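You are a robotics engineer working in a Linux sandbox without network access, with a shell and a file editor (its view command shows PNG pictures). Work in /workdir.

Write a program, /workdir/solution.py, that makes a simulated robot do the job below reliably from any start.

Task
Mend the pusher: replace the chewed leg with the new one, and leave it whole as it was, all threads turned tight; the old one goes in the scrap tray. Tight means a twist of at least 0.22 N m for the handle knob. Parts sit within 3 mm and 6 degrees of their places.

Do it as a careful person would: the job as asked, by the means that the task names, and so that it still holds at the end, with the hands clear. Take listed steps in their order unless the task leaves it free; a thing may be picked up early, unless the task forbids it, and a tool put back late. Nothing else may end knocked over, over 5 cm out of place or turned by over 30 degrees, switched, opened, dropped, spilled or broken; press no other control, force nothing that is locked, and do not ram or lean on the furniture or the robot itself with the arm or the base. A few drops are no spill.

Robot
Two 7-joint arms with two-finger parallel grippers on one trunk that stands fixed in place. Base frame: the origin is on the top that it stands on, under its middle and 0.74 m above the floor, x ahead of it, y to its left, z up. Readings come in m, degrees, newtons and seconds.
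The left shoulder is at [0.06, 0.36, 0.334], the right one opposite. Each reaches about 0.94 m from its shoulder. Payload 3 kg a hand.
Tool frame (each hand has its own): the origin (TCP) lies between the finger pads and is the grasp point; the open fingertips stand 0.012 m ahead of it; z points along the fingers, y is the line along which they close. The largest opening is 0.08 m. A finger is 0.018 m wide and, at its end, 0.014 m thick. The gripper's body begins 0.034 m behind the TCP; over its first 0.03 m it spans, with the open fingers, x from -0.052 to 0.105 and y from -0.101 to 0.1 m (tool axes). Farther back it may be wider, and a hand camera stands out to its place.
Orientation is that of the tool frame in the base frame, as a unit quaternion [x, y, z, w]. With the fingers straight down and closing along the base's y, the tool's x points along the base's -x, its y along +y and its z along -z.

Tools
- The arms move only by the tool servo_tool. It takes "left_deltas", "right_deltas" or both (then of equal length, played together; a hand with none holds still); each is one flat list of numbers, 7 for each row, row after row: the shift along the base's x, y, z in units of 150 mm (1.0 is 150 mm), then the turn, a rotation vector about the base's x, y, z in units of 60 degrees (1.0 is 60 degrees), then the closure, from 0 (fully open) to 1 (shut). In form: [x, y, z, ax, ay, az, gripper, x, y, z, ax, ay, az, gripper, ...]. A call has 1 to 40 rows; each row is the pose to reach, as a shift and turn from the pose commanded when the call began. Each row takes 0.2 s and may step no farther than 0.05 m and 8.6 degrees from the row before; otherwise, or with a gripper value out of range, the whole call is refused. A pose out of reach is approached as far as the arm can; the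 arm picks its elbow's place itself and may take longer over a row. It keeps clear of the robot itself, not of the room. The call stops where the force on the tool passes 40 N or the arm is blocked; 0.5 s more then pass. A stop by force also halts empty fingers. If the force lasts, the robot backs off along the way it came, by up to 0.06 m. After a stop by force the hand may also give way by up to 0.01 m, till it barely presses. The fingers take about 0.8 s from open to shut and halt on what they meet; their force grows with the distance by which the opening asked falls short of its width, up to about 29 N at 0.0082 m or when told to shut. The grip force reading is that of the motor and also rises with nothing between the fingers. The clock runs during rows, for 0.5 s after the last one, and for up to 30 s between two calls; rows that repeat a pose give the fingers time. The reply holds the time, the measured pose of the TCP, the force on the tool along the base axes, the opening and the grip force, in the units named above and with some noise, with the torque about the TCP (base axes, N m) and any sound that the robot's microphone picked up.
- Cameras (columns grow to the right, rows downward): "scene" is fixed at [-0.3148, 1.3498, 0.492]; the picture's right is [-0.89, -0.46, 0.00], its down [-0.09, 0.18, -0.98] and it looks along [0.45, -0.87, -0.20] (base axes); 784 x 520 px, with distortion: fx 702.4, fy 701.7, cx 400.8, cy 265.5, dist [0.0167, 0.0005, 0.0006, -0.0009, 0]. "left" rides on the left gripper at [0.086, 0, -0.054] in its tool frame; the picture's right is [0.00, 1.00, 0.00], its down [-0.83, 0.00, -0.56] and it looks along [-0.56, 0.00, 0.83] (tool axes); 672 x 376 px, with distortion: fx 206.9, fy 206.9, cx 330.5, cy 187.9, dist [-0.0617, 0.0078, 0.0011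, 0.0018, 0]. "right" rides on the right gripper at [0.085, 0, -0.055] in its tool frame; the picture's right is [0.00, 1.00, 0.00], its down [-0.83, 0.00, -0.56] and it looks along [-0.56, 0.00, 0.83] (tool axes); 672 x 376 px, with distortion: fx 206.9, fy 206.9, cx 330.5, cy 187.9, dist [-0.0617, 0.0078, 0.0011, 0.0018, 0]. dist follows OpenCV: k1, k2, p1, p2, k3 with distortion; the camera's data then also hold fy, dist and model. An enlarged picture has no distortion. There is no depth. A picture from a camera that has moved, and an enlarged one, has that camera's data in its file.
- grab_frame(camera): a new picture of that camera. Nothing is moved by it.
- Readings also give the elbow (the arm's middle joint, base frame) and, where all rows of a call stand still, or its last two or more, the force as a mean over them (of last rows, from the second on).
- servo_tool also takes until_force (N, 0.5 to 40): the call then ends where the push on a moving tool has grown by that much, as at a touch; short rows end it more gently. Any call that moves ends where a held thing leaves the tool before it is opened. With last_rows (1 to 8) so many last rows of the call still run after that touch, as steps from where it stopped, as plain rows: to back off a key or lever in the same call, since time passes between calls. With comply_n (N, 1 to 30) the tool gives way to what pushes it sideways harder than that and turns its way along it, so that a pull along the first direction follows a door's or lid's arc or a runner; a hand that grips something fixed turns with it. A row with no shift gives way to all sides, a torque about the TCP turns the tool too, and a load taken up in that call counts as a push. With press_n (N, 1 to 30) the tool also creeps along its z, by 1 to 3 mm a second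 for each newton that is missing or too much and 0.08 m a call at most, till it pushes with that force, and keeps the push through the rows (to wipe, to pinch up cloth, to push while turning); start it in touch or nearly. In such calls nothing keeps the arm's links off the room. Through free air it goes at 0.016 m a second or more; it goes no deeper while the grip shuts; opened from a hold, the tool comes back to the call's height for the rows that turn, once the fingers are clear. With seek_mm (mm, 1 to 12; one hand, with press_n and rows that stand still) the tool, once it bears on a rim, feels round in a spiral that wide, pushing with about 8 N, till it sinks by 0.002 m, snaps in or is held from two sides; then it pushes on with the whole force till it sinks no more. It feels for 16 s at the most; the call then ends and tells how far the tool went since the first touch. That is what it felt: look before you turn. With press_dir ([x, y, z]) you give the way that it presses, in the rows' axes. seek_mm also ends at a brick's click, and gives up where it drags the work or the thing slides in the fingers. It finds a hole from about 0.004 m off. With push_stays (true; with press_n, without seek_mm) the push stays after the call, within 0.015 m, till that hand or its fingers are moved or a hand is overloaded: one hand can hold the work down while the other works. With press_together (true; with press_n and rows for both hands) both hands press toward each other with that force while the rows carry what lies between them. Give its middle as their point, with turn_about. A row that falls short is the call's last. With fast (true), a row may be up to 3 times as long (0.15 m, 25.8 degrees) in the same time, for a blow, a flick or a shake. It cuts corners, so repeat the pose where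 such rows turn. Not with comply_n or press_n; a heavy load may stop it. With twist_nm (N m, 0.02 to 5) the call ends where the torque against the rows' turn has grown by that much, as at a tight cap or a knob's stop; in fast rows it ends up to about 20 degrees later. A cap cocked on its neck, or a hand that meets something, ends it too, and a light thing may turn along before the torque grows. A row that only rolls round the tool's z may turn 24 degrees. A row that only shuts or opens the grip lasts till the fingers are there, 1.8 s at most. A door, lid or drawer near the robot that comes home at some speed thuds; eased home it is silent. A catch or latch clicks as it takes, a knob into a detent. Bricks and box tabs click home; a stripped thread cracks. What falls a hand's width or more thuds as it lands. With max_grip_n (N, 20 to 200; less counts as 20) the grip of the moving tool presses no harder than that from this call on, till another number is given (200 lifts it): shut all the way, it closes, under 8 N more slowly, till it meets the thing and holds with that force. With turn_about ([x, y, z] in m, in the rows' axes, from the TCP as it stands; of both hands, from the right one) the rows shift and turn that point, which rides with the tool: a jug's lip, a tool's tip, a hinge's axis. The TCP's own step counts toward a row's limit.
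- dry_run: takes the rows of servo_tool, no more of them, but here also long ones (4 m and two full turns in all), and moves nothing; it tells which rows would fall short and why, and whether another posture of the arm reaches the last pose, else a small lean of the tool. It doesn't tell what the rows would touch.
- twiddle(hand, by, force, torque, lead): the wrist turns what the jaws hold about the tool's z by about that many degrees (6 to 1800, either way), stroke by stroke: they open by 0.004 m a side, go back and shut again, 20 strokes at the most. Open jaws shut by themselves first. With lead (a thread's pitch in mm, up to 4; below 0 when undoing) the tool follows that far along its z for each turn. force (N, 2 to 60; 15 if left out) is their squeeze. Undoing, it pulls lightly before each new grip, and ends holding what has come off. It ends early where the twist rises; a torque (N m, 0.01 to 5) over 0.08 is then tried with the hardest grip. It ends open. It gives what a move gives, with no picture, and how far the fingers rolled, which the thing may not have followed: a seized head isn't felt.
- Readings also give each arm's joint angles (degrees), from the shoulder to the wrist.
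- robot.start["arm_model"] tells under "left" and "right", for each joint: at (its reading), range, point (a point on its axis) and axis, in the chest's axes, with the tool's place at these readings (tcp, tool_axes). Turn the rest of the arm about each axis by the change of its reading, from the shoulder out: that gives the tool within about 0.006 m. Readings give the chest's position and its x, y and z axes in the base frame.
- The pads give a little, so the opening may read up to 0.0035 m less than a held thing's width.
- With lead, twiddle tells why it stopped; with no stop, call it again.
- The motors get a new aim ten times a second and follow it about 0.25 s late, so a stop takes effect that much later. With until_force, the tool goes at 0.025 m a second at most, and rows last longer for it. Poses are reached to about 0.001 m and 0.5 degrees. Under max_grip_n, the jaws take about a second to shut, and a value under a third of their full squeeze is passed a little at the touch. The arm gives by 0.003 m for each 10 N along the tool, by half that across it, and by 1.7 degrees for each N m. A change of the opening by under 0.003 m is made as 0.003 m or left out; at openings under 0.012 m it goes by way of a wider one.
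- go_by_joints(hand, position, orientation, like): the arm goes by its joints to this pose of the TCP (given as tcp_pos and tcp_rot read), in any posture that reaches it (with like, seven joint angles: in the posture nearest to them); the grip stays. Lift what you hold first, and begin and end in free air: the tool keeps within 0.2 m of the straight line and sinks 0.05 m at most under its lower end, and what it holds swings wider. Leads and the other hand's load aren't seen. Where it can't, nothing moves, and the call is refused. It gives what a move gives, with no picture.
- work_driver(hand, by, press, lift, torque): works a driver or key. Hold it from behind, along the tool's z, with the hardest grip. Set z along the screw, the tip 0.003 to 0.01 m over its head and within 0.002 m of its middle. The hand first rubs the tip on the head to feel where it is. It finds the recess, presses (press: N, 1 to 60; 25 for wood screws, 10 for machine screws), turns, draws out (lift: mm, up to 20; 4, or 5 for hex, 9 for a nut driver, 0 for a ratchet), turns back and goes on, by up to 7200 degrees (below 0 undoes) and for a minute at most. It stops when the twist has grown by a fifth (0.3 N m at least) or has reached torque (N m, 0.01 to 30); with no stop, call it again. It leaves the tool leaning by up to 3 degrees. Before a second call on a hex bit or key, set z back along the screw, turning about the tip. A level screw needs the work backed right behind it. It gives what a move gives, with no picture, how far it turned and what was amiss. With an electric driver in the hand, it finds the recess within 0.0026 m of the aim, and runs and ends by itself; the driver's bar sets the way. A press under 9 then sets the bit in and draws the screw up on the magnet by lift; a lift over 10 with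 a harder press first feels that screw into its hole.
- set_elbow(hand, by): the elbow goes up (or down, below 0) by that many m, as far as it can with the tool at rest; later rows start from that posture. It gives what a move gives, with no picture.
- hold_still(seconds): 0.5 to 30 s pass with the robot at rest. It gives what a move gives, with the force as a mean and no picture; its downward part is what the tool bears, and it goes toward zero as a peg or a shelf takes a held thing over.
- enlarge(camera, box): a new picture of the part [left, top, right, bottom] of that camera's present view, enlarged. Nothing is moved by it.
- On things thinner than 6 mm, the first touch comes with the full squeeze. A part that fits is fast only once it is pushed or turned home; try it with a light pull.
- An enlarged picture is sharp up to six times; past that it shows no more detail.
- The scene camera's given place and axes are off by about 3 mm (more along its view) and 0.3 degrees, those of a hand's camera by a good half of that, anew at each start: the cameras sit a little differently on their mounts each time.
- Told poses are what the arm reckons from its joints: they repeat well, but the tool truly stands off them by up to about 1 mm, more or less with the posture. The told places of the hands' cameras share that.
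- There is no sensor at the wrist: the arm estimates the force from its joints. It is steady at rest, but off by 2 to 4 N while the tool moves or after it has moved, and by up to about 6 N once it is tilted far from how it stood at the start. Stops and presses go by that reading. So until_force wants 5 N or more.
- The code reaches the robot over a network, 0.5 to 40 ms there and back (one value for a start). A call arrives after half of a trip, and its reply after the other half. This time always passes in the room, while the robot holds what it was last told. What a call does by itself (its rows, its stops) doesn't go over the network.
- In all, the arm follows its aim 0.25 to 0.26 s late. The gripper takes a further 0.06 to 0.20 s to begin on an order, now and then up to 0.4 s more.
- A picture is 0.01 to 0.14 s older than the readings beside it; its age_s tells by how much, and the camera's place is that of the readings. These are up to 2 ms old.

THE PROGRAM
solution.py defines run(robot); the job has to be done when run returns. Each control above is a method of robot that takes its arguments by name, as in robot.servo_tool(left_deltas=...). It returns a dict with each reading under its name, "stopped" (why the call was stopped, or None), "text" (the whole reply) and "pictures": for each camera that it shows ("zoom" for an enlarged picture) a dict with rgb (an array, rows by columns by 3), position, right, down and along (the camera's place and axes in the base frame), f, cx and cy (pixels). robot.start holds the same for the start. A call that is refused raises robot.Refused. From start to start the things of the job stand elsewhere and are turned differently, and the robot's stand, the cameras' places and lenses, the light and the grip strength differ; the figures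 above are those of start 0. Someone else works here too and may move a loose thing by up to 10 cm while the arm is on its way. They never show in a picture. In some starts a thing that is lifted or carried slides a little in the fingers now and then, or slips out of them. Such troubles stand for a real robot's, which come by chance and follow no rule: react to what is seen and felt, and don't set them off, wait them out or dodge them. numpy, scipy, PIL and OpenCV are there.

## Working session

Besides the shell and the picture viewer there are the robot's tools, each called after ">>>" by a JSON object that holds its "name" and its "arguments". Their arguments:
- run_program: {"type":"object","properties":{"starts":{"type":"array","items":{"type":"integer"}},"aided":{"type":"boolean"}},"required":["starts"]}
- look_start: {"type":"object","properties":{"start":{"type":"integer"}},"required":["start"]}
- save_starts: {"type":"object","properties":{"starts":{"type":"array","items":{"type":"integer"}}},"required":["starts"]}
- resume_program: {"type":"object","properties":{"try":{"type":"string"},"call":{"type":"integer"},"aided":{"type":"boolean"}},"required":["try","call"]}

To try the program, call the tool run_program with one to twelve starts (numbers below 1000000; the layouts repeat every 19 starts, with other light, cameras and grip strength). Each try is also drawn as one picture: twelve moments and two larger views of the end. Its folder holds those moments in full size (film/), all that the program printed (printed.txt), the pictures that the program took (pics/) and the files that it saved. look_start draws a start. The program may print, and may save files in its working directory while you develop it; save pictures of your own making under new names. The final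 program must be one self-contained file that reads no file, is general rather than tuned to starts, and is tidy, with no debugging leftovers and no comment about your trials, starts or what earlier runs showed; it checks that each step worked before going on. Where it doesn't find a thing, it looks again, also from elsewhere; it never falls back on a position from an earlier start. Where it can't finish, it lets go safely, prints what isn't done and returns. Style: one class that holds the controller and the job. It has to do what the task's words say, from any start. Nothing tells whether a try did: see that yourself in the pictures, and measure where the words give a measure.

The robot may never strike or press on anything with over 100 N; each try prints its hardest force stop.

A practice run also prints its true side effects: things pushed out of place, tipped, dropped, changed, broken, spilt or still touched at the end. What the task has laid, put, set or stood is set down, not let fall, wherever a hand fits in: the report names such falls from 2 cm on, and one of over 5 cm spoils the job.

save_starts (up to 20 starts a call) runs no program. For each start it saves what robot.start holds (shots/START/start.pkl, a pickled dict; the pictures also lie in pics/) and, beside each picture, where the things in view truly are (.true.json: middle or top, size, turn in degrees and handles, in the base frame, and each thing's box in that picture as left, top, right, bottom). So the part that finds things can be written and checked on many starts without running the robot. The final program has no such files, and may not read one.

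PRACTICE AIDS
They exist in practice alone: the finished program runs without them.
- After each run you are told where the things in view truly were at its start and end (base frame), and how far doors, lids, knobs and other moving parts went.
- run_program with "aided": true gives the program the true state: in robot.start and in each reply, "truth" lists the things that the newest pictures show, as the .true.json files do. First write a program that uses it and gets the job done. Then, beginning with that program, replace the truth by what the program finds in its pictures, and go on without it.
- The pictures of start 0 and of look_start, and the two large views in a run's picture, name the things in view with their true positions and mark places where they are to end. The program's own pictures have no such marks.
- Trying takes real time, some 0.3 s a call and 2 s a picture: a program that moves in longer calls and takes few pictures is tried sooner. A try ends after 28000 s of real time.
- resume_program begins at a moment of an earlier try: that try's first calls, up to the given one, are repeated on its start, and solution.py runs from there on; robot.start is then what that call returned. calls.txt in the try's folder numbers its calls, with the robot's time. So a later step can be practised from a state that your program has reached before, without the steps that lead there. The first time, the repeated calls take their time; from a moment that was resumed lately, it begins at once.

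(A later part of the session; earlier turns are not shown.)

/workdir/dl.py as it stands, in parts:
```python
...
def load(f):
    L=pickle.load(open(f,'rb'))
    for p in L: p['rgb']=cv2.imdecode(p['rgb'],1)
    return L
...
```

>>> {"name": "run_program", "arguments": {"starts": [110,111,112,113,114,115,116,117,118,119,120,121]}}

```text
start 110: the program ran to its end; ended at 951 s after 677 calls; force stops 0; side effects: none; picture: runs/054_start110/film.png
truly, at the start (base frame, m): pusher sole middle [0.216, 0.207, 0.039], turned -84.0 degrees; leg middle [0.386, 0.063, 0.022], turned 9.0 degrees; leg middle [0.233, 0.208, 0.022], turned 96.0 degrees; riser middle [0.216, 0.207, 0.041], turned -84.0 degrees; pusher handle middle [0.216, 0.207, 0.092], turned -84.0 degrees; handle knob middle [0.205, 0.303, 0.076], turned -84.0 degrees; handle knob middle [0.226, 0.108, 0.076], turned -84.0 degrees; chewed leg middle [0.198, 0.205, 0.022], turned -84.0 degrees; scrap top [0.435, -0.189, 0.004], turned -86.0 degrees; pusher leaflet middle [0.624, 0.043, 0.133], turned -89.0 degrees; clamp knob middle [0.45, 0.477, 0.013], turned -90.0 degrees; clamp knob middle [0.45, 0.402, 0.013], turned -70.0 degrees; spacer middle [0.445, 0.545, 0.014], turned -90.0 degrees; feather middle [0.359, 0.466, 0.008], turned -93.0 degrees; feather middle [0.358, 0.511, 0.008], turned -89.0 degrees; feather middle [0.358, 0.418, 0.008], turned -90.0 degrees
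truly, at the end (base frame, m): pusher sole middle [0.216, 0.206, 0.039], turned -84.0 degrees; leg middle [0.199, 0.204, 0.022], turned -84.0 degrees; leg middle [0.234, 0.208, 0.022], turned 96.0 degrees; riser middle [0.217, 0.205, 0.041], turned -84.0 degrees; pusher handle middle [0.216, 0.206, 0.092], turned -84.0 degrees; handle knob middle [0.205, 0.304, 0.076], turned 157.0 degrees; handle knob middle [0.226, 0.109, 0.076], turned 135.0 degrees; chewed leg middle [0.437, -0.189, 0.026], turned -85.0 degrees; scrap top [0.435, -0.189, 0.004], turned -85.0 degrees; feather middle [0.276, 0.607, 0.008], turned -93.0 degrees; feather middle [0.358, 0.605, 0.008], turned -88.0 degrees
The pusher is mended.

start 111: the program ran to its end; ended at 958 s after 675 calls; force stops 0; side effects: none; picture: runs/054_start111/film.png
truly, at the start (base frame, m): pusher sole middle [0.361, 0.12, 0.039], turned -96.0 degrees; leg middle [0.288, -0.356, 0.022], turned 55.0 degrees; leg middle [0.378, 0.118, 0.022], turned 84.0 degrees; riser middle [0.361, 0.12, 0.041], turned -96.0 degrees; pusher handle middle [0.361, 0.12, 0.092], turned -96.0 degrees; handle knob middle [0.37, 0.216, 0.076], turned -96.0 degrees; handle knob middle [0.351, 0.021, 0.076], turned -96.0 degrees; chewed leg middle [0.343, 0.121, 0.022], turned -96.0 degrees; scrap top [0.271, -0.144, 0.004], turned 0.0 degrees; pusher leaflet middle [0.559, -0.104, 0.133], turned -89.0 degrees; clamp knob middle [0.45, 0.377, 0.013], turned -90.0 degrees; spacer middle [0.445, 0.445, 0.014], turned -90.0 degrees; spacer middle [0.445, 0.505, 0.014], turned -90.0 degrees; clamp knob middle [0.45, 0.302, 0.013], turned -70.0 degrees; feather middle [0.358, 0.411, 0.008], turned -89.0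 degrees; feather middle [0.359, 0.459, 0.008], turned -92.0 degrees
truly, at the end (base frame, m): pusher sole middle [0.364, 0.126, 0.039], turned -87.0 degrees; leg middle [0.346, 0.125, 0.022], turned -87.0 degrees; leg middle [0.382, 0.126, 0.022], turned 93.0 degrees; riser middle [0.364, 0.125, 0.041], turned -87.0 degrees; pusher handle middle [0.364, 0.126, 0.092], turned -87.0 degrees; handle knob middle [0.359, 0.223, 0.076], turned -4.0 degrees; handle knob middle [0.37, 0.028, 0.076], turned 38.0 degrees; chewed leg middle [0.271, -0.143, 0.026], turned 180.0 degrees; scrap top [0.271, -0.144, 0.004], turned 0.0 degrees
The pusher is mended.

start 112: the program ran to its end; ended at 983 s after 690 calls; force stops 0; side effects: none; picture: runs/054_start112/film.png
truly, at the start (base frame, m): pusher sole middle [0.238, 0.134, 0.039], turned -156.0 degrees; leg middle [0.33, -0.374, 0.022], turned -137.0 degrees; leg middle [0.245, 0.118, 0.022], turned 24.0 degrees; riser middle [0.238, 0.134, 0.041], turned -156.0 degrees; pusher handle middle [0.238, 0.134, 0.092], turned -156.0 degrees; handle knob middle [0.327, 0.173, 0.076], turned -156.0 degrees; handle knob middle [0.147, 0.095, 0.076], turned -156.0 degrees; chewed leg middle [0.231, 0.151, 0.022], turned -156.0 degrees; scrap top [0.321, -0.128, 0.004], turned -20.0 degrees; pusher leaflet middle [0.595, -0.046, 0.133], turned -87.0 degrees; spacer middle [0.445, 0.445, 0.014], turned -90.0 degrees; spacer middle [0.445, 0.505, 0.014], turned -90.0 degrees; clamp knob middle [0.45, 0.377, 0.013], turned -90.0 degrees; feather middle [0.359, 0.459, 0.008], turned -92.0 degrees; feather middle [0.358, 0.411, 0.008], turned -89.0 degrees; feather middle [0.358, 0.505, 0.008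], turned -88.0 degrees
truly, at the end (base frame, m): pusher sole middle [0.239, 0.14, 0.039], turned -154.0 degrees; leg middle [0.231, 0.157, 0.022], turned -154.0 degrees; leg middle [0.246, 0.125, 0.022], turned 26.0 degrees; riser middle [0.239, 0.141, 0.041], turned -154.0 degrees; pusher handle middle [0.238, 0.141, 0.092], turned -154.0 degrees; handle knob middle [0.327, 0.184, 0.076], turned 43.0 degrees; handle knob middle [0.151, 0.097, 0.076], turned -53.0 degrees; chewed leg middle [0.321, -0.125, 0.026], turned 160.0 degrees; scrap top [0.321, -0.128, 0.004], turned -19.0 degrees
The pusher is mended.

start 113: the program ran to its end; ended at 581 s after 389 calls; force stops 0; side effects: none; picture: runs/054_start113/film.png
truly, at the start (base frame, m): pusher sole middle [0.244, 0.13, 0.039], turned -55.0 degrees; leg middle [0.14, -0.144, 0.022], turned 78.0 degrees; leg middle [0.258, 0.141, 0.022], turned 125.0 degrees; riser middle [0.244, 0.13, 0.041], turned -55.0 degrees; pusher handle middle [0.244, 0.13, 0.092], turned -55.0 degrees; handle knob middle [0.188, 0.209, 0.076], turned -55.0 degrees; handle knob middle [0.301, 0.05, 0.076], turned -55.0 degrees; chewed leg middle [0.229, 0.12, 0.022], turned -55.0 degrees; scrap top [0.405, -0.12, 0.004], turned -90.0 degrees; pusher leaflet middle [0.584, 0.1, 0.133], turned -90.0 degrees; clamp knob middle [0.4, 0.452, 0.013], turned -70.0 degrees; clamp knob middle [0.4, 0.527, 0.013], turned -90.0 degrees; spacer middle [0.395, 0.595, 0.014], turned -90.0 degrees; feather middle [0.308, 0.468, 0.008], turned -90.0 degrees; feather middle [0.309, 0.516, 0.008], turned -93.0 degrees; scrap tray middle [0.405, -0.12, 0.015], turned -90.0 degrees
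truly, at the end (base frame, m): pusher sole middle [0.302, 0.09, 0.039], turned -96.0 degrees; leg middle [0.14, -0.144, 0.022], turned 78.0 degrees; leg middle [0.319, 0.088, 0.022], turned 84.0 degrees; riser middle [0.22, 0.139, 0.013], turned -96.0 degrees; pusher handle middle [0.46, -0.32, 0.038], turned -6.0 degrees; handle knob middle [0.4, 0.219, 0.013], turned -142.0 degrees; handle knob middle [0.5, -0.239, 0.013], turned 153.0 degrees; chewed leg middle [0.284, 0.092, 0.022], turned -96.0 degrees; scrap top [0.405, -0.12, 0.004], turned -90.0 degrees; spacer middle [0.395, 0.655, 0.014], turned -90.0 degrees; feather middle [0.309, 0.609, 0.008], turned -92.0 degrees; feather middle [0.225, 0.609, 0.008], turned -90.0 degrees; feather board leaflet middle [0.594, 0.82, 0.133], turned -90.0 degrees; spacer middle [0.395, 0.595, 0.014], turned -90.0 degrees
Trying to take the second knob off: the sole is out of sight
Trying to put the old leg in the scrap tray: this leg shows no saw marks
Trying to put the old leg in the scrap tray: this leg shows no saw marks
Trying to put the old leg in the scrap tray: this leg shows no saw marks
Trying to put the old leg in the scrap tray: this leg shows no saw marks
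Trying to put the old leg in the scrap tray: this leg shows no saw marks
Trying to put the old leg in the scrap tray: this leg shows no saw marks
Trying to put the old leg in the scrap tray: this leg shows no saw marks
Trying to put the old leg in the scrap tray: this leg shows no saw marks
Not done: put the old leg in the scrap tray, fit the new leg, fit the riser, fit the handle, fit the second knob, fit the first knob, put the pusher back in its place

start 114: the program ran to its end; ended at 923 s after 651 calls; force stops 0; side effects: none; picture: runs/054_start114/film.png
truly, at the start (base frame, m): pusher sole middle [0.34, 0.081, 0.039], turned -37.0 degrees; leg middle [0.125, -0.07, 0.022], turned 67.0 degrees; leg middle [0.35, 0.095, 0.022], turned 143.0 degrees; riser middle [0.34, 0.081, 0.041], turned -37.0 degrees; pusher handle middle [0.34, 0.081, 0.092], turned -37.0 degrees; handle knob middle [0.262, 0.139, 0.076], turned -37.0 degrees; handle knob middle [0.419, 0.021, 0.076], turned -37.0 degrees; chewed leg middle [0.329, 0.067, 0.022], turned -37.0 degrees; scrap top [0.455, -0.17, 0.004], turned -90.0 degrees; clamp knob middle [0.45, 0.402, 0.013], turned -70.0 degrees; clamp knob middle [0.45, 0.477, 0.013], turned -90.0 degrees; scrap tray middle [0.455, -0.17, 0.015], turned -90.0 degrees; pusher leaflet middle [0.621, 0.083, 0.133], turned -92.0 degrees; feather middle [0.358, 0.418, 0.008], turned -90.0 degrees; spacer middle [0.445, 0.545, 0.014], turned -90.0 degrees; feather middle [0.359, 0.466, 0.008], turned -93.0 degrees
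truly, at the end (base frame, m): pusher sole middle [0.35, 0.088, 0.039], turned -33.0 degrees; leg middle [0.34, 0.073, 0.022], turned -33.0 degrees; leg middle [0.359, 0.103, 0.022], turned 147.0 degrees; riser middle [0.35, 0.088, 0.041], turned -33.0 degrees; pusher handle middle [0.35, 0.088, 0.092], turned -33.0 degrees; handle knob middle [0.266, 0.14, 0.076], turned -151.0 degrees; handle knob middle [0.433, 0.036, 0.076], turned 30.0 degrees; chewed leg middle [0.457, -0.17, 0.026], turned -90.0 degrees; scrap top [0.455, -0.17, 0.004], turned -90.0 degrees; feather middle [0.276, 0.607, 0.008], turned -93.0 degrees; feather middle [0.358, 0.605, 0.008], turned -88.0 degrees
Trying to fit the new leg: the new leg is not where it was
The pusher is mended.

start 115: the program ran to its end; ended at 1007 s after 710 calls; force stops 0; side effects: none; picture: runs/054_start115/film.png
truly, at the start (base frame, m): pusher sole middle [0.229, 0.21, 0.039], turned -91.0 degrees; leg middle [0.013, -0.114, 0.022], turned 10.0 degrees; leg middle [0.246, 0.209, 0.022], turned 89.0 degrees; riser middle [0.229, 0.21, 0.041], turned -91.0 degrees; pusher handle middle [0.229, 0.21, 0.092], turned -91.0 degrees; handle knob middle [0.231, 0.307, 0.076], turned -91.0 degrees; handle knob middle [0.226, 0.111, 0.076], turned -91.0 degrees; chewed leg middle [0.211, 0.21, 0.022], turned -91.0 degrees; scrap top [0.312, -0.176, 0.004], turned -98.0 degrees; pusher leaflet middle [0.51, 0.029, 0.133], turned -90.0 degrees; clamp knob middle [0.35, 0.452, 0.013], turned -70.0 degrees; clamp knob middle [0.35, 0.527, 0.013], turned -90.0 degrees; spacer middle [0.345, 0.595, 0.014], turned -90.0 degrees; feather middle [0.258, 0.468, 0.008], turned -90.0 degrees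; feather middle [0.259, 0.516, 0.008], turned -93.0 degrees; feather middle [0.258, 0.561, 0.008], turned -89.0 degrees
truly, at the end (base frame, m): pusher sole middle [0.228, 0.209, 0.039], turned -91.0 degrees; leg middle [0.21, 0.209, 0.022], turned -91.0 degrees; leg middle [0.246, 0.208, 0.022], turned 89.0 degrees; riser middle [0.229, 0.208, 0.041], turned -91.0 degrees; pusher handle middle [0.229, 0.209, 0.092], turned -91.0 degrees; handle knob middle [0.23, 0.307, 0.076], turned 118.0 degrees; handle knob middle [0.226, 0.111, 0.076], turned 95.0 degrees; chewed leg middle [0.314, -0.175, 0.026], turned 82.0 degrees; scrap top [0.312, -0.176, 0.004], turned -98.0 degrees; feather board leaflet middle [0.544, 0.82, 0.133], turned -90.0 degrees; spacer middle [0.345, 0.655, 0.014], turned -90.0 degrees; feather middle [0.258, 0.655, 0.008], turned -88.0 degrees; feather middle [0.259, 0.609, 0.008], turned -92.0 degrees; spacer middle [0.345, 0.595, 0.014], turned -90.0 degrees
The pusher is mended.

start 116: the program ran to its end; ended at 1216 s after 794 calls; force stops 0; side effects: none; picture: runs/054_start116/film.png
truly, at the start (base frame, m): pusher sole middle [0.226, 0.038, 0.039], turned -34.0 degrees; leg middle [0.219, -0.221, 0.022], turned -13.0 degrees; leg middle [0.236, 0.052, 0.022], turned 146.0 degrees; riser middle [0.226, 0.038, 0.041], turned -34.0 degrees; pusher handle middle [0.226, 0.038, 0.092], turned -34.0 degrees; handle knob middle [0.146, 0.092, 0.076], turned -34.0 degrees; handle knob middle [0.308, -0.018, 0.076], turned -34.0 degrees; chewed leg middle [0.216, 0.023, 0.022], turned -34.0 degrees; scrap top [0.405, -0.17, 0.004], turned -90.0 degrees; pusher leaflet middle [0.571, 0.06, 0.133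], turned -89.0 degrees; clamp knob middle [0.4, 0.402, 0.013], turned -70.0 degrees; scrap tray middle [0.405, -0.17, 0.015], turned -90.0 degrees; clamp knob middle [0.4, 0.477, 0.013], turned -90.0 degrees; feather middle [0.308, 0.418, 0.008], turned -90.0 degrees
truly, at the end (base frame, m): pusher sole middle [0.231, 0.043, 0.039], turned -24.0 degrees; leg middle [0.224, 0.026, 0.022], turned -24.0 degrees; leg middle [0.239, 0.059, 0.022], turned 156.0 degrees; riser middle [0.231, 0.043, 0.041], turned -24.0 degrees; pusher handle middle [0.232, 0.043, 0.092], turned -24.0 degrees; handle knob middle [0.141, 0.081, 0.076], turned -144.0 degrees; handle knob middle [0.322, 0.004, 0.076], turned 22.0 degrees; chewed leg middle [0.408, -0.169, 0.026], turned -90.0 degrees; scrap top [0.405, -0.17, 0.004], turned -90.0 degrees; feather middle [0.308, 0.605, 0.008], turned -88.0 degrees; feather middle [0.226, 0.607, 0.008], turned -93.0 degrees; feather board leaflet middle [0.593, 0.77, 0.133], turned -90.0 degrees; spacer middle [0.395, 0.605, 0.014], turned -90.0 degrees
Trying to fit the handle: the handle slipped out of the fingers
Trying to fit the second knob: the second knob is out of sight
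The pusher is mended.

start 117: the program ran to its end; ended at 946 s after 655 calls; force stops 0; side effects: none; picture: runs/054_start117/film.png
truly, at the start (base frame, m): pusher sole middle [0.172, -0.029, 0.039], turned -106.0 degrees; leg middle [0.358, -0.131, 0.022], turned -83.0 degrees; leg middle [0.189, -0.034, 0.022], turned 74.0 degrees; riser middle [0.172, -0.029, 0.041], turned -106.0 degrees; pusher handle middle [0.172, -0.029, 0.092], turned -106.0 degrees; handle knob middle [0.199, 0.064, 0.076], turned -106.0 degrees; handle knob middle [0.144, -0.124, 0.076], turned -106.0 degrees; chewed leg middle [0.155, -0.024, 0.022], turned -106.0 degrees; scrap top [0.406, 0.144, 0.004], turned 54.0 degrees; pusher leaflet middle [0.634, 0.05, 0.133], turned -90.0 degrees; scrap tray middle [0.406, 0.144, 0.015], turned 54.0 degrees; clamp knob middle [0.45, 0.402, 0.013], turned -70.0 degrees
truly, at the end (base frame, m): pusher sole middle [0.18, -0.033, 0.039], turned -99.0 degrees; leg middle [0.162, -0.03, 0.022], turned -100.0 degrees; leg middle [0.197, -0.036, 0.022], turned 81.0 degrees; riser middle [0.179, -0.033, 0.041], turned -99.0 degrees; pusher handle middle [0.18, -0.033, 0.092], turned -99.0 degrees; handle knob middle [0.195, 0.064, 0.076], turned 176.0 degrees; handle knob middle [0.163, -0.129, 0.076], turned 148.0 degrees; chewed leg middle [0.407, 0.145, 0.026], turned 54.0 degrees; scrap top [0.406, 0.144, 0.004], turned 54.0 degrees; feather middle [0.276, 0.607, 0.008], turned -93.0 degrees; feather middle [0.358, 0.605, 0.008], turned -88.0 degrees
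The pusher is mended.

start 118: the program ran to its end; ended at 1051 s after 723 calls; force stops 0; side effects: none; picture: runs/054_start118/film.png
truly, at the start (base frame, m): pusher sole middle [0.25, 0.14, 0.039], turned -39.0 degrees; leg middle [0.264, -0.063, 0.022], turned -166.0 degrees; leg middle [0.261, 0.154, 0.022], turned 141.0 degrees; riser middle [0.25, 0.14, 0.041], turned -39.0 degrees; pusher handle middle [0.25, 0.14, 0.092], turned -39.0 degrees; handle knob middle [0.174, 0.201, 0.076], turned -39.0 degrees; handle knob middle [0.327, 0.079, 0.076], turned -39.0 degrees; chewed leg middle [0.239, 0.127, 0.022], turned -39.0 degrees; scrap top [0.455, -0.17, 0.004], turned -90.0 degrees; pusher leaflet middle [0.617, 0.0, 0.133], turned -91.0 degrees; clamp knob middle [0.45, 0.477, 0.013], turned -90.0 degrees; clamp knob middle [0.45, 0.402, 0.013], turned -70.0 degrees; spacer middle [0.445, 0.545, 0.014], turned -90.0 degrees; feather middle [0.359, 0.466, 0.008], turned -93.0 degrees; feather middle [0.358, 0.418, 0.008], turned -90.0 degrees; feather middle [0.358, 0.511, 0.008], turned -89.0 degrees
truly, at the end (base frame, m): pusher sole middle [0.25, 0.14, 0.039], turned -38.0 degrees; leg middle [0.24, 0.126, 0.022], turned -38.0 degrees; leg middle [0.262, 0.154, 0.022], turned 142.0 degrees; riser middle [0.251, 0.14, 0.041], turned -38.0 degrees; pusher handle middle [0.251, 0.14, 0.092], turned -38.0 degrees; handle knob middle [0.173, 0.201, 0.076], turned -172.0 degrees; handle knob middle [0.327, 0.079, 0.076], turned 174.0 degrees; chewed leg middle [0.458, -0.171, 0.026], turned -90.0 degrees; scrap top [0.455, -0.17, 0.004], turned -90.0 degrees; feather middle [0.276, 0.607, 0.008], turned -93.0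 degrees; feather middle [0.358, 0.605, 0.008], turned -88.0 degrees
Trying to fit the new leg: the fingers missed the new leg
Trying to fit the riser: the riser is not right down in its seat
The pusher is mended.

start 119: the program ran to its end; ended at 1181 s after 795 calls; force stops 0; side effects: none; picture: runs/054_start119/film.png
truly, at the start (base frame, m): pusher sole middle [0.317, 0.103, 0.039], turned -161.0 degrees; leg middle [0.17, -0.181, 0.022], turned -176.0 degrees; leg middle [0.323, 0.086, 0.022], turned 19.0 degrees; riser middle [0.317, 0.103, 0.041], turned -161.0 degrees; pusher handle middle [0.317, 0.103, 0.092], turned -161.0 degrees; handle knob middle [0.409, 0.135, 0.076], turned -161.0 degrees; handle knob middle [0.224, 0.071, 0.076], turned -161.0 degrees; chewed leg middle [0.312, 0.12, 0.022], turned -161.0 degrees; scrap top [0.455, -0.17, 0.004], turned -90.0 degrees; scrap tray middle [0.455, -0.17, 0.015], turned -90.0 degrees; pusher leaflet middle [0.614, 0.093, 0.133], turned -89.0 degrees; clamp knob middle [0.45, 0.402, 0.013], turned -70.0 degrees; clamp knob middle [0.45, 0.477, 0.013], turned -90.0 degrees; feather middle [0.358, 0.418, 0.008], turned -90.0 degrees; feather middle [0.359, 0.466, 0.008], turned -93.0 degrees; spacer middle [0.445, 0.545, 0.014], turned -90.0 degrees
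truly, at the end (base frame, m): pusher sole middle [0.318, 0.101, 0.039], turned -157.0 degrees; leg middle [0.311, 0.118, 0.022], turned -157.0 degrees; leg middle [0.325, 0.085, 0.022], turned 23.0 degrees; riser middle [0.318, 0.1, 0.041], turned -157.0 degrees; pusher handle middle [0.318, 0.101, 0.092], turned -157.0 degrees; handle knob middle [0.409, 0.14, 0.076], turned 63.0 degrees; handle knob middle [0.228, 0.062, 0.076], turned -78.0 degrees; chewed leg middle [0.457, -0.169, 0.026], turned -90.0 degrees; scrap top [0.455, -0.17, 0.004], turned -90.0 degrees
Trying to fit the new leg: the new leg slipped out of the fingers
Trying to fit the riser: the riser slipped out of the fingers
Trying to fit the riser: the riser has shifted in the fingers
The pusher is mended.

start 120: the program ran to its end; ended at 1053 s after 723 calls; force stops 0; side effects: none; picture: runs/054_start120/film.png
truly, at the start (base frame, m): pusher sole middle [0.425, 0.211, 0.039], turned -120.0 degrees; leg middle [0.307, -0.243, 0.022], turned -87.0 degrees; leg middle [0.44, 0.203, 0.022], turned 60.0 degrees; riser middle [0.425, 0.211, 0.041], turned -120.0 degrees; pusher handle middle [0.425, 0.211, 0.092], turned -120.0 degrees; handle knob middle [0.473, 0.296, 0.076], turned -120.0 degrees; handle knob middle [0.376, 0.126, 0.076], turned -120.0 degrees; chewed leg middle [0.41, 0.22, 0.022], turned -120.0 degrees; scrap top [0.455, -0.12, 0.004], turned -90.0 degrees; pusher leaflet middle [0.624, 0.095, 0.133], turned -89.0 degrees; clamp knob middle [0.45, 0.452, 0.013], turned -70.0 degrees; scrap tray middle [0.455, -0.12, 0.015], turned -90.0 degrees; clamp knob middle [0.45, 0.527, 0.013], turned -90.0 degrees; feather middle [0.358, 0.468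, 0.008], turned -90.0 degrees; feather middle [0.359, 0.516, 0.008], turned -93.0 degrees; feather middle [0.358, 0.561, 0.008], turned -89.0 degrees
truly, at the end (base frame, m): pusher sole middle [0.418, 0.214, 0.039], turned -120.0 degrees; leg middle [0.402, 0.223, 0.022], turned -121.0 degrees; riser middle [0.418, 0.213, 0.041], turned -120.0 degrees; pusher handle middle [0.419, 0.214, 0.092], turned -120.0 degrees; handle knob middle [0.467, 0.299, 0.076], turned 91.0 degrees; handle knob middle [0.368, 0.13, 0.076], turned 100.0 degrees; chewed leg middle [0.457, -0.119, 0.026], turned -90.0 degrees; scrap top [0.455, -0.12, 0.004], turned -90.0 degrees; feather middle [0.276, 0.657, 0.008], turned -93.0 degrees; feather middle [0.358, 0.655, 0.008], turned -88.0 degrees; feather middle [0.275, 0.609, 0.008], turned -90.0 degrees; feather middle [0.359, 0.609, 0.008], turned -92.0 degrees; spacer middle [0.445, 0.655, 0.014], turned -90.0 degrees
Trying to fit the riser: the riser has shifted in the fingers
Trying to fit the riser: the riser has shifted in the fingers
The pusher is mended.

start 121: the program ran to its end; ended at 1066 s after 641 calls; force stops 5, the hardest at 48 N; side effects: pb riser is still touched; picture: runs/054_start121/film.png
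truly, at the start (base frame, m): pusher sole middle [0.243, -0.064, 0.039], turned -124.0 degrees; leg middle [0.368, -0.287, 0.022], turned -142.0 degrees; leg middle [0.257, -0.074, 0.022], turned 56.0 degrees; riser middle [0.243, -0.064, 0.041], turned -124.0 degrees; pusher handle middle [0.243, -0.064, 0.092], turned -124.0 degrees; handle knob middle [0.297, 0.017, 0.076], turned -124.0 degrees; handle knob middle [0.187, -0.145, 0.076], turned -124.0 degrees; scrap top [0.452, -0.008, 0.004], turned 88.0 degrees; pusher leaflet middle [0.624, 0.04, 0.133], turned -89.0 degrees; scrap tray middle [0.452, -0.008, 0.015], turned 88.0 degrees
truly, at the end (base frame, m): pusher sole middle [0.302, -0.141, 0.039], turned -122.0 degrees; leg middle [0.287, -0.131, 0.022], turned -122.0 degrees; leg middle [0.318, -0.15, 0.022], turned 58.0 degrees; riser middle [0.314, 0.8, 0.399], turned 15.0 degrees; pusher handle middle [0.44, 0.241, 0.038], turned -137.0 degrees; handle knob middle [0.244, 0.222, 0.013], turned 118.0 degrees; handle knob middle [0.34, -0.179, 0.013], turned 130.0 degrees; chewed leg middle [0.453, -0.008, 0.026], turned -92.0 degrees; scrap top [0.452, -0.009, 0.004], turned 88.0 degrees; feather middle [0.358, 0.605, 0.008], turned -88.0 degrees
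Trying to put the old leg in the scrap tray: the old leg does not sit well in the hand
Trying to put the old leg in the scrap tray: the old leg slipped out of the fingers
Trying to put the old leg in the scrap tray: no hand reaches the old leg
Trying to fit the riser: the sole is out of sight
Trying to fit the riser: the left hand was stopped: None
Trying to fit the riser: the left hand was stopped: stopped in row 8 (left hand): the force on the tool passed its limit at 48 N (the readings are from after the stop); the commanded pose is now the measured one
Trying to fit the riser: the left hand was stopped: stopped in row 8 (left hand): the force on the tool passed its limit at 40 N (the readings are from after the stop); the commanded pose is now the measured one
Trying to fit the riser: the left hand was stopped: stopped in row 9 (left hand): the force on the tool passed its limit at 46 N (the readings are from after the stop); the commanded pose is now the measured one
Trying to fit the riser: the left hand was stopped: stopped in row 9 (left hand): the force on the tool passed its limit at 42 N (the readings are from after the stop); the commanded pose is now the measured one
Trying to fit the riser: the riser slipped out of the fingers
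Trying to fit the riser: the riser is nowhere to be seen
Not done: fit the riser, fit the handle, fit the second knob, fit the first knob, put the pusher back in its place
```

View /workdir/runs/054_start113/film.png

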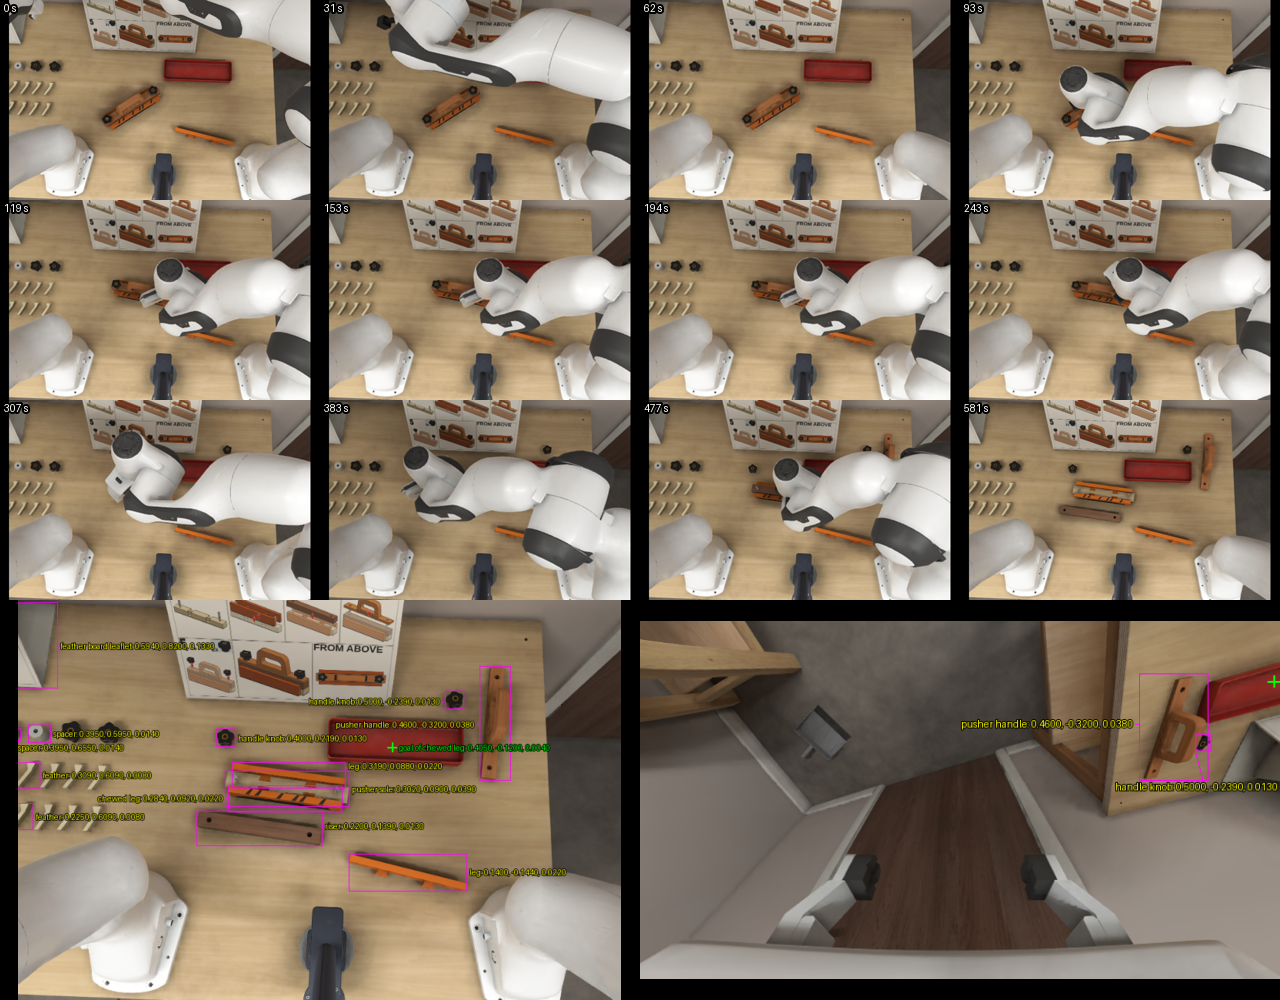

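```bash
cd /workdir; ls runs/054_start113 runs/054_start113/pics | head -20; ls runs/054_start113/pics | wc -l; sed -n 1,12p runs/054_start113/calls.txt | cut -c1-200; cat mont.py; cat fake.py | head -40
```

```text
runs/054_start113:
calls.txt
film
film.png
pics
printed.txt
solution.py

runs/054_start113/pics:
000_left.json
000_left.png
000_right.json
000_right.png
000_scene.json
000_scene.png
009_right.json
009_right.png
013_right.json
013_right.png
016_right.json
168
1 1.2 s servo_tool
2 2.3 s servo_tool
3 3.8 s servo_tool
4 4.1 s dry_run
5 6.8 s servo_tool
6 7.1 s dry_run
7 10.3 s servo_tool
8 10.3 s grab_frame
9 10.7 s dry_run
10 13.6 s servo_tool
11 13.6 s grab_frame
12 14.0 s dry_run
import sys,glob,cv2,numpy as np
# usage: mont.py out cols width files...
out,cols,w=sys.argv[1],int(sys.argv[2]),int(sys.argv[3])
I=[]
for f in sys.argv[4:]:
    im=cv2.imread(f); s=w/im.shape[1]; im=cv2.resize(im,None,fx=s,fy=s,interpolation=cv2.INTER_AREA if s<1 else cv2.INTER_CUBIC)
    cv2.putText(im,f.split('/')[-1][:-4],(4,16),0,0.5,(0,255,255),1); I.append(im)
h=max(i.shape[0] for i in I)
I=[cv2.copyMakeBorder(i,0,h-i.shape[0],0,w-i.shape[1],0) for i in I]
while len(I)%cols: I.append(np.zeros_like(I[0]))
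cv2.imwrite(out,np.vstack([np.hstack(I[r:r+cols]) for r in range(0,len(I),cols)]))
# offline mender with a saved state
import os; os.environ['OMP_NUM_THREADS']='1'; os.environ['OPENBLAS_NUM_THREADS']='1'
import pickle,glob,time,sys
exec(open("/workdir/src/a_geom.py").read()+open("/workdir/src/b_vision.py").read()+open("/workdir/src/c_job.py").read().replace("        if merit(pose, support) <","        self.dbg=\" \".join(\"%.2f(%.2f)@%.0f\"%(merit(*f),f[1],tilt(f[0])) for f in sorted(fits,key=lambda f:-merit(*f))[:4]); self.fits=fits\n        if merit(pose, support) <"))
np.set_printoptions(precision=3,suppress=True,linewidth=200)
def mender(run):
    m=PusherMender(SimpleNamespace(start=pickle.load(open('shots/0/start.pkl','rb'))))
    m.__dict__.update(pickle.load(open(sorted(glob.glob('runs/%s/state_*.pkl'%run))[-1],'rb'))); return m
def draw(m,paths,load=None,grip=None,k=4):
    h=m.heights(m.group(load) if load else ()); im=cv2.applyColorMap(np.uint8(np.clip(h/0.13,0,1)*255),cv2.COLORMAP_BONE); im[(h==0)&m.bare]=(40,60,40)
    im=cv2.resize(im,None,fx=k,fy=k,interpolation=cv2.INTER_NEAREST)
    P=lambda p:(int(((p[1]-MAP_Y[0])/CELL+.5)*k),int(((p[0]-MAP_X[0])/CELL+.5)*k))
    for poses in paths:
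        for p in poses:
            cv2.circle(im,P(p[:3,3]),2,(0,255,255),-1)
            if load:
                q=p@np.linalg.inv(grip); c=int(np.clip(q[2,3]/0.1,0,1)*255)
                cv2.line(im,*[P(x) for x in carry(q,np.array([(-.11,0,0),(.11,0,0)]))],(255-c,80,c),1)
    return im[::-1,::-1][20*k:-10*k,50*k:-60*k]
```

```bash
cd /workdir && ls runs/054_start113/pics/*.png | sed 's/.*\///; s/.png//; s/_right/r/; s/_left/l/' | tr '\n' ' '; echo; sed -n '150,200p' runs/054_start113/calls.txt | awk '{printf "%s:%s:%s ", $1,$2,substr($4,1,2)}'; echo; ls runs/054_start121/pics/*.png | sed 's/.*\///; s/.png//; s/_right/r/; s/_left/l/' | tail -60 | tr '\n' ' '
```

```text
000l 000r 000_scene 009r 013r 016r 020r 028l 031l 035l 042r 045r 049r 054r 059r 064r 073r 082r 089r 093r 098r 103r 107r 112r 117r 121r 126r 130r 135r 139r 144r 148r 153r 157r 162r 166r 171r 175r 180r 184r 188r 197r 205r 210r 215r 219r 226r 229r 232r 236r 243r 247r 252r 256r 260r 265r 269r 273r 277r 282r 286r 290r 294r 299r 303r 307r 311r 316r 320r 324r 332r 338r 342r 351r 357r 361r 369r 375r 384l 391l 401r 410l 419r 427l 
150:243.2:se 151:244.1:se 152:244.1:gr 153:247.1:se 154:248.7:se 155:250.2:se 156:250.2:gr 157:250.8:dr 158:251.2:dr 159:254.3:se 160:254.3:gr 161:255.7:se 162:257.3:se 163:258.2:se 164:259.1:se 165:259.4:dr 166:259.7:dr 167:262.8:se 168:262.8:gr 169:264.5:se 170:266.2:se 171:269.0:se 172:270.7:se 173:274.9:se 174:276.9:se 175:277.0:gr 176:280.2:se 177:281.9:se 178:286.0:se 179:287.6:se 180:287.6:gr 181:290.7:se 182:292.2:se 183:293.1:se 184:293.1:gr 185:296.3:se 186:297.8:se 187:298.9:se 188:299.0:gr 189:301.7:se 190:303.5:go 191:304.2:se 192:304.4:dr 193:307.4:se 194:307.4:gr 195:307.6:dr 196:311.4:se 197:311.4:gr 198:311.6:dr 199:315.1:se 200:315.1:gr 
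279l 283l 287l 291l 300l 305l 309l 318l 323l 327l 335l 341l 346l 349l 352l 367r 370r 373r 409l 412l 415l 435r 438r 441r 471r 474r 477r 496r 499r 502r 540r 543r 546r 552r 557r 561r 568r 576l 582l 586l 594l 598l 603l 607l 610l 612l 615l 617l 619l 624l 664r 668r 671r 674r 677r 680r 684r 687r 690r 693r 
```

View /workdir/runs/054_start121/film.png

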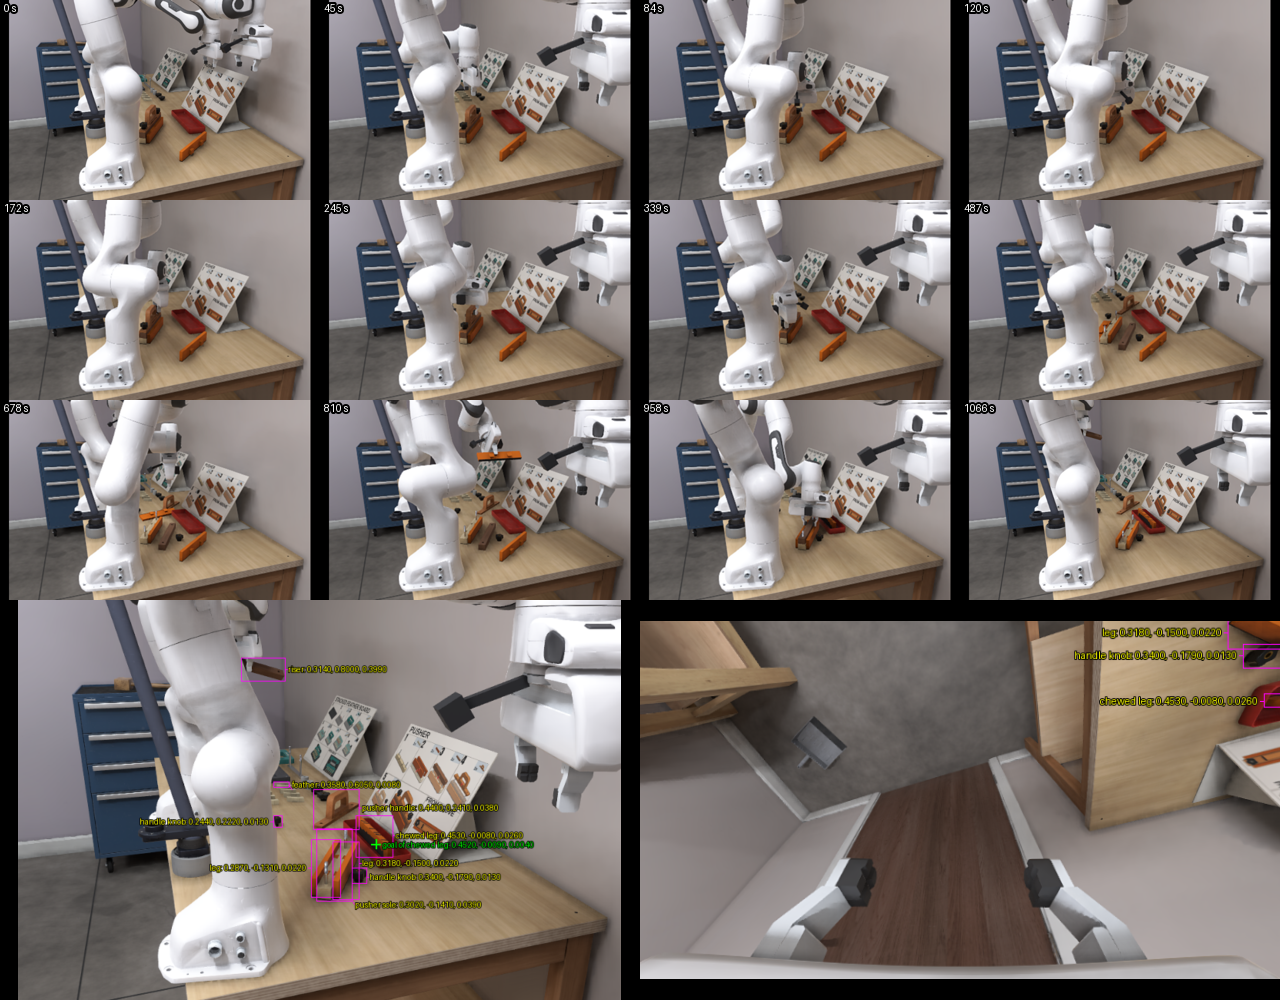

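```bash
cd /workdir && P=runs/054_start121/pics; python mont.py tmp/m1.png 3 520 $(for n in 598 603 607 610 612 615 617 619 624; do echo $P/${n}_left.png; done); P=runs/054_start113/pics; python mont.py tmp/m2.png 3 520 $(for n in 205 210 215 219 226 229 232 236 243; do echo $P/${n}_right.png; done)
```

```text
(no output)
```

View /workdir/tmp/m1.png

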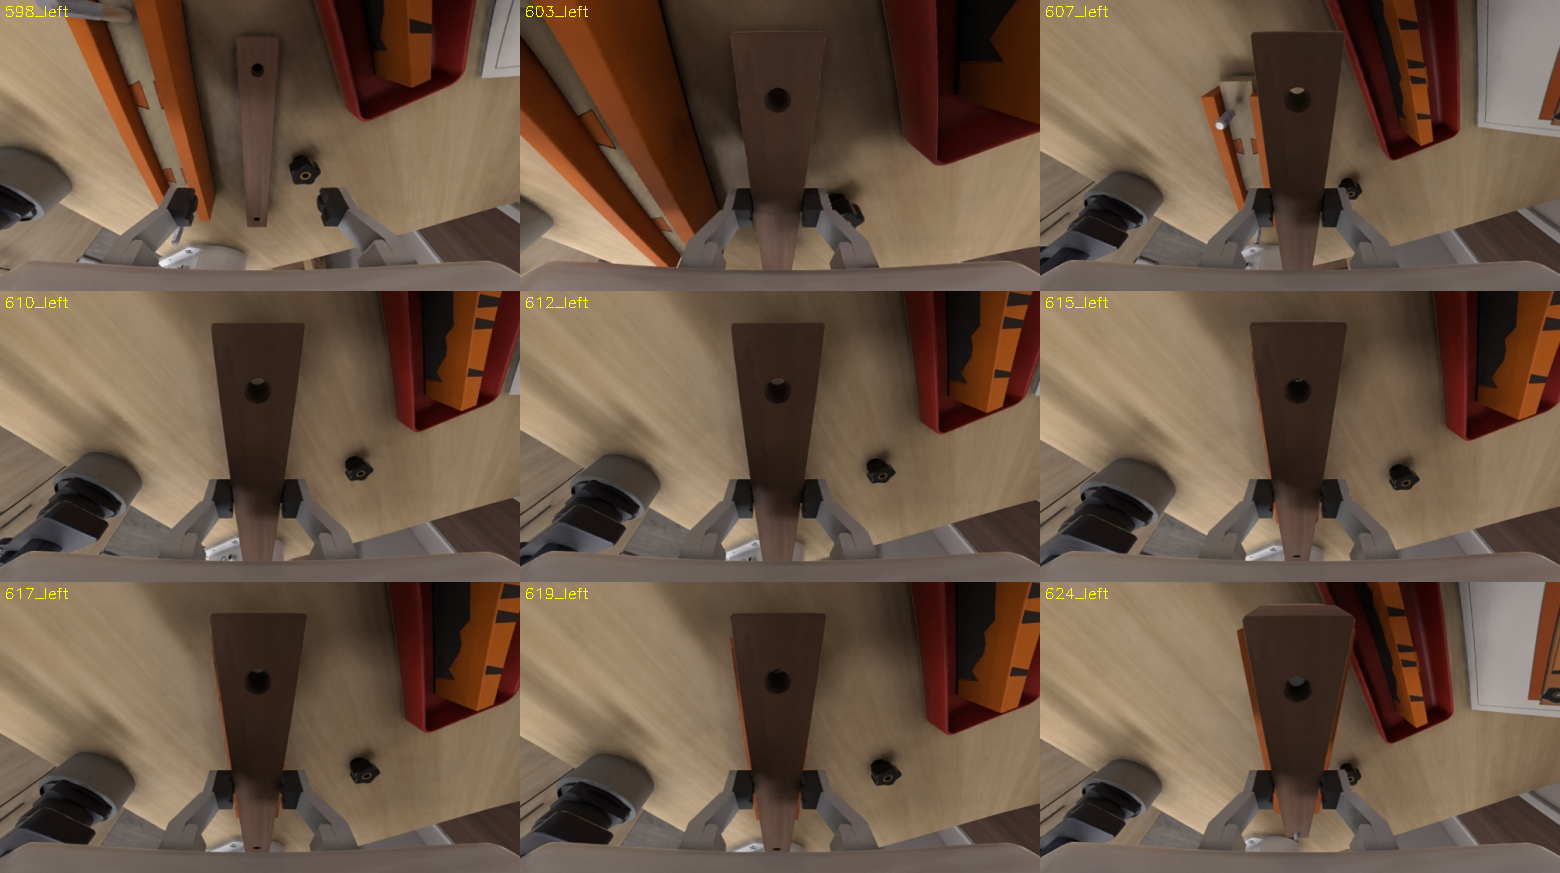

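View /workdir/tmp/m2.png

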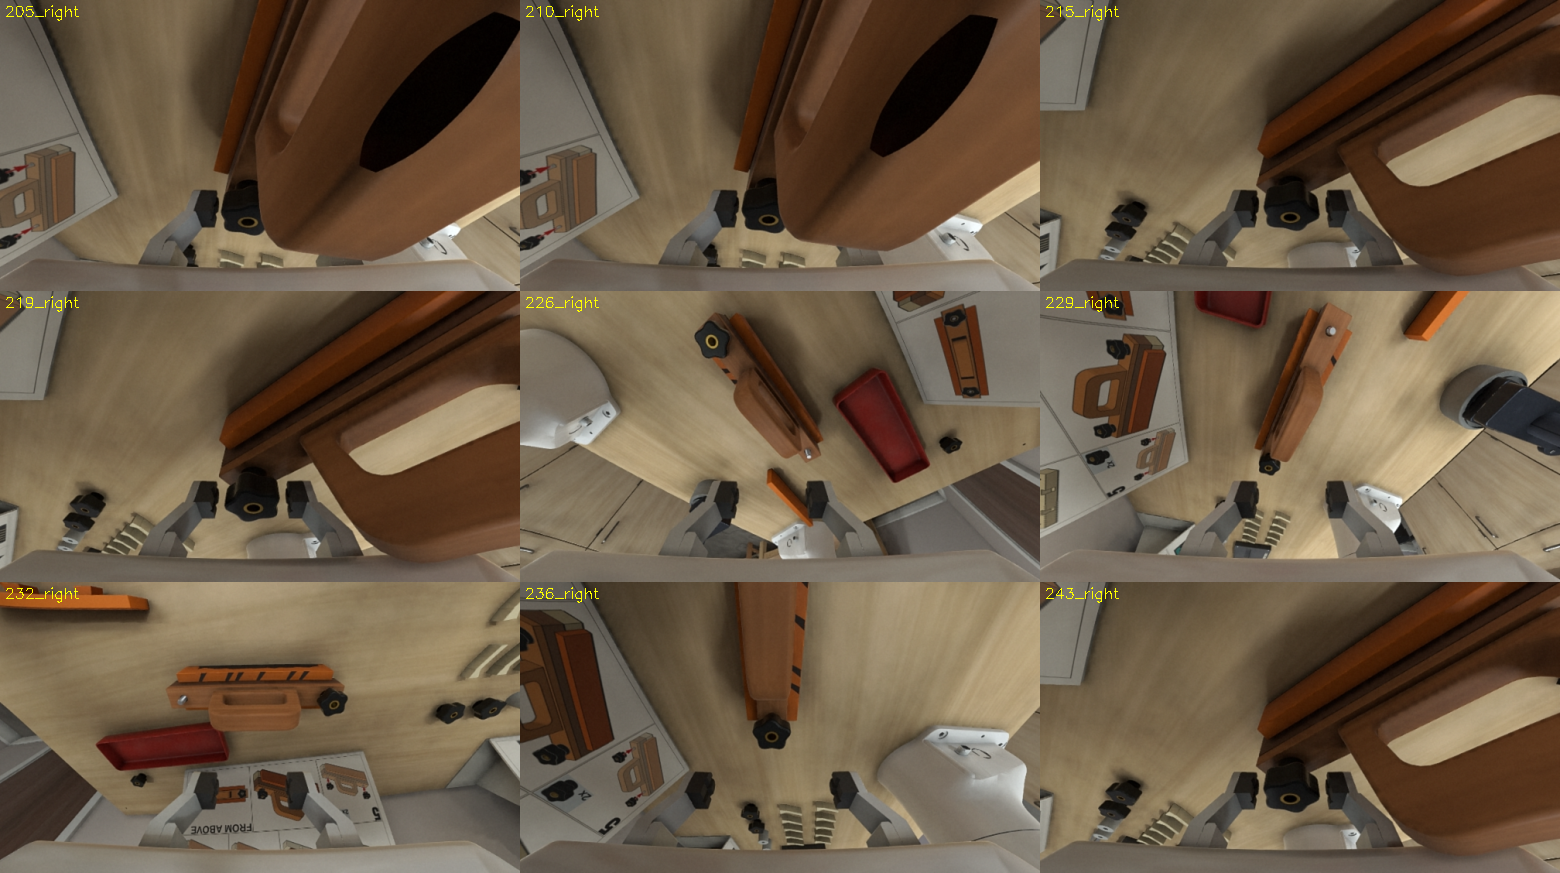

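```bash
cd /workdir && P=runs/054_start113/pics; python mont.py tmp/m2.png 3 520 $P/028_left.png $P/031_left.png $P/035_left.png $P/042_right.png $P/045_right.png $P/049_right.png $P/375_right.png $P/384_left.png $P/401_right.png
python - <<'EOF'
import json,cv2,numpy as np
P='runs/054_start121/pics/'
I=[]
for n in (610,612,615,617,619,624):
    j=json.load(open(P+'%d_left.json'%n)); print(n,j['position'],np.round(j['along'],4),np.round(j['right'],4))
    im=cv2.imread(P+'%d_left.png'%n)[20:376,260:410]
    im=np.uint8(255*(im/255.)**0.6)
    I.append(cv2.resize(im,None,fx=1.8,fy=1.8,interpolation=cv2.INTER_CUBIC))
cv2.imwrite('tmp/m1.png',np.hstack(I))
EOF
tail -75 runs/054_start121/calls.txt | awk '{printf "%s:%s:%s ", $1,$2,substr($4,1,2)}'
```

```text
610 [0.306, 0.0344, 0.1737] [-0.2963 -0.4692 -0.8318] [ 8.449e-01 -5.349e-01  8.000e-04]
612 [0.3057, 0.0341, 0.1691] [-0.2961 -0.4689 -0.8322] [ 8.448e-01 -5.350e-01  8.000e-04]
615 [0.3053, 0.0343, 0.1585] [-0.2918 -0.4697 -0.8332] [ 0.8486 -0.5289  0.001 ]
617 [0.3046, 0.0324, 0.1606] [-0.2798 -0.449  -0.8486] [ 0.8467 -0.532   0.0023]
619 [0.3047, 0.0326, 0.1576] [-0.2799 -0.4488 -0.8486] [ 0.8468 -0.5318  0.0018]
624 [0.374, 0.0295, 0.1911] [-0.2712 -0.437  -0.8577] [ 0.8437 -0.5368  0.0067]
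567:948.3:se 568:949.6:se 569:949.9:dr 570:951.2:se 571:951.3:gr 572:953.4:se 573:954.3:se 574:955.0:dr 575:955.4:dr 576:957.8:se 577:959.1:se 578:960.2:se 579:960.8:dr 580:961.3:dr 581:963.3:se 582:964.4:se 583:965.5:se 584:966.1:dr 585:966.6:dr 586:968.6:se 587:969.7:se 588:970.8:se 589:971.4:dr 590:971.9:dr 591:974.1:se 592:975.4:se 593:976.5:se 594:977.1:dr 595:977.6:dr 596:980.0:se 597:981.2:se 598:982.4:se 599:983.0:dr 600:983.5:dr 601:986.3:se 602:988.1:se 603:989.4:se 604:990.5:se 605:991.2:se 606:991.4:dr 607:997.5:se 608:997.7:dr 609:1004.7:se 610:1004.7:gr 611:1004.9:dr 612:1008.6:se 613:1008.6:gr 614:1008.8:dr 615:1013.1:se 616:1013.1:gr 617:1016.6:dr 618:1023.0:se 619:1023.0:gr 620:1023.2:dr 621:1026.9:se 622:1026.9:gr 623:1027.1:dr 624:1030.6:se 625:1030.6:gr 626:1036.9:se 627:1037.1:dr 628:1040.6:se 629:1040.6:gr 630:1040.8:dr 631:1043.7:se 632:1043.8:gr 633:1043.9:dr 634:1047.9:se 635:1047.9:gr 636:1048.1:dr 637:1052.2:se 638:1052.2:gr 639:1057.4:se 640:1057.6:dr 641:1066.1:se 
```

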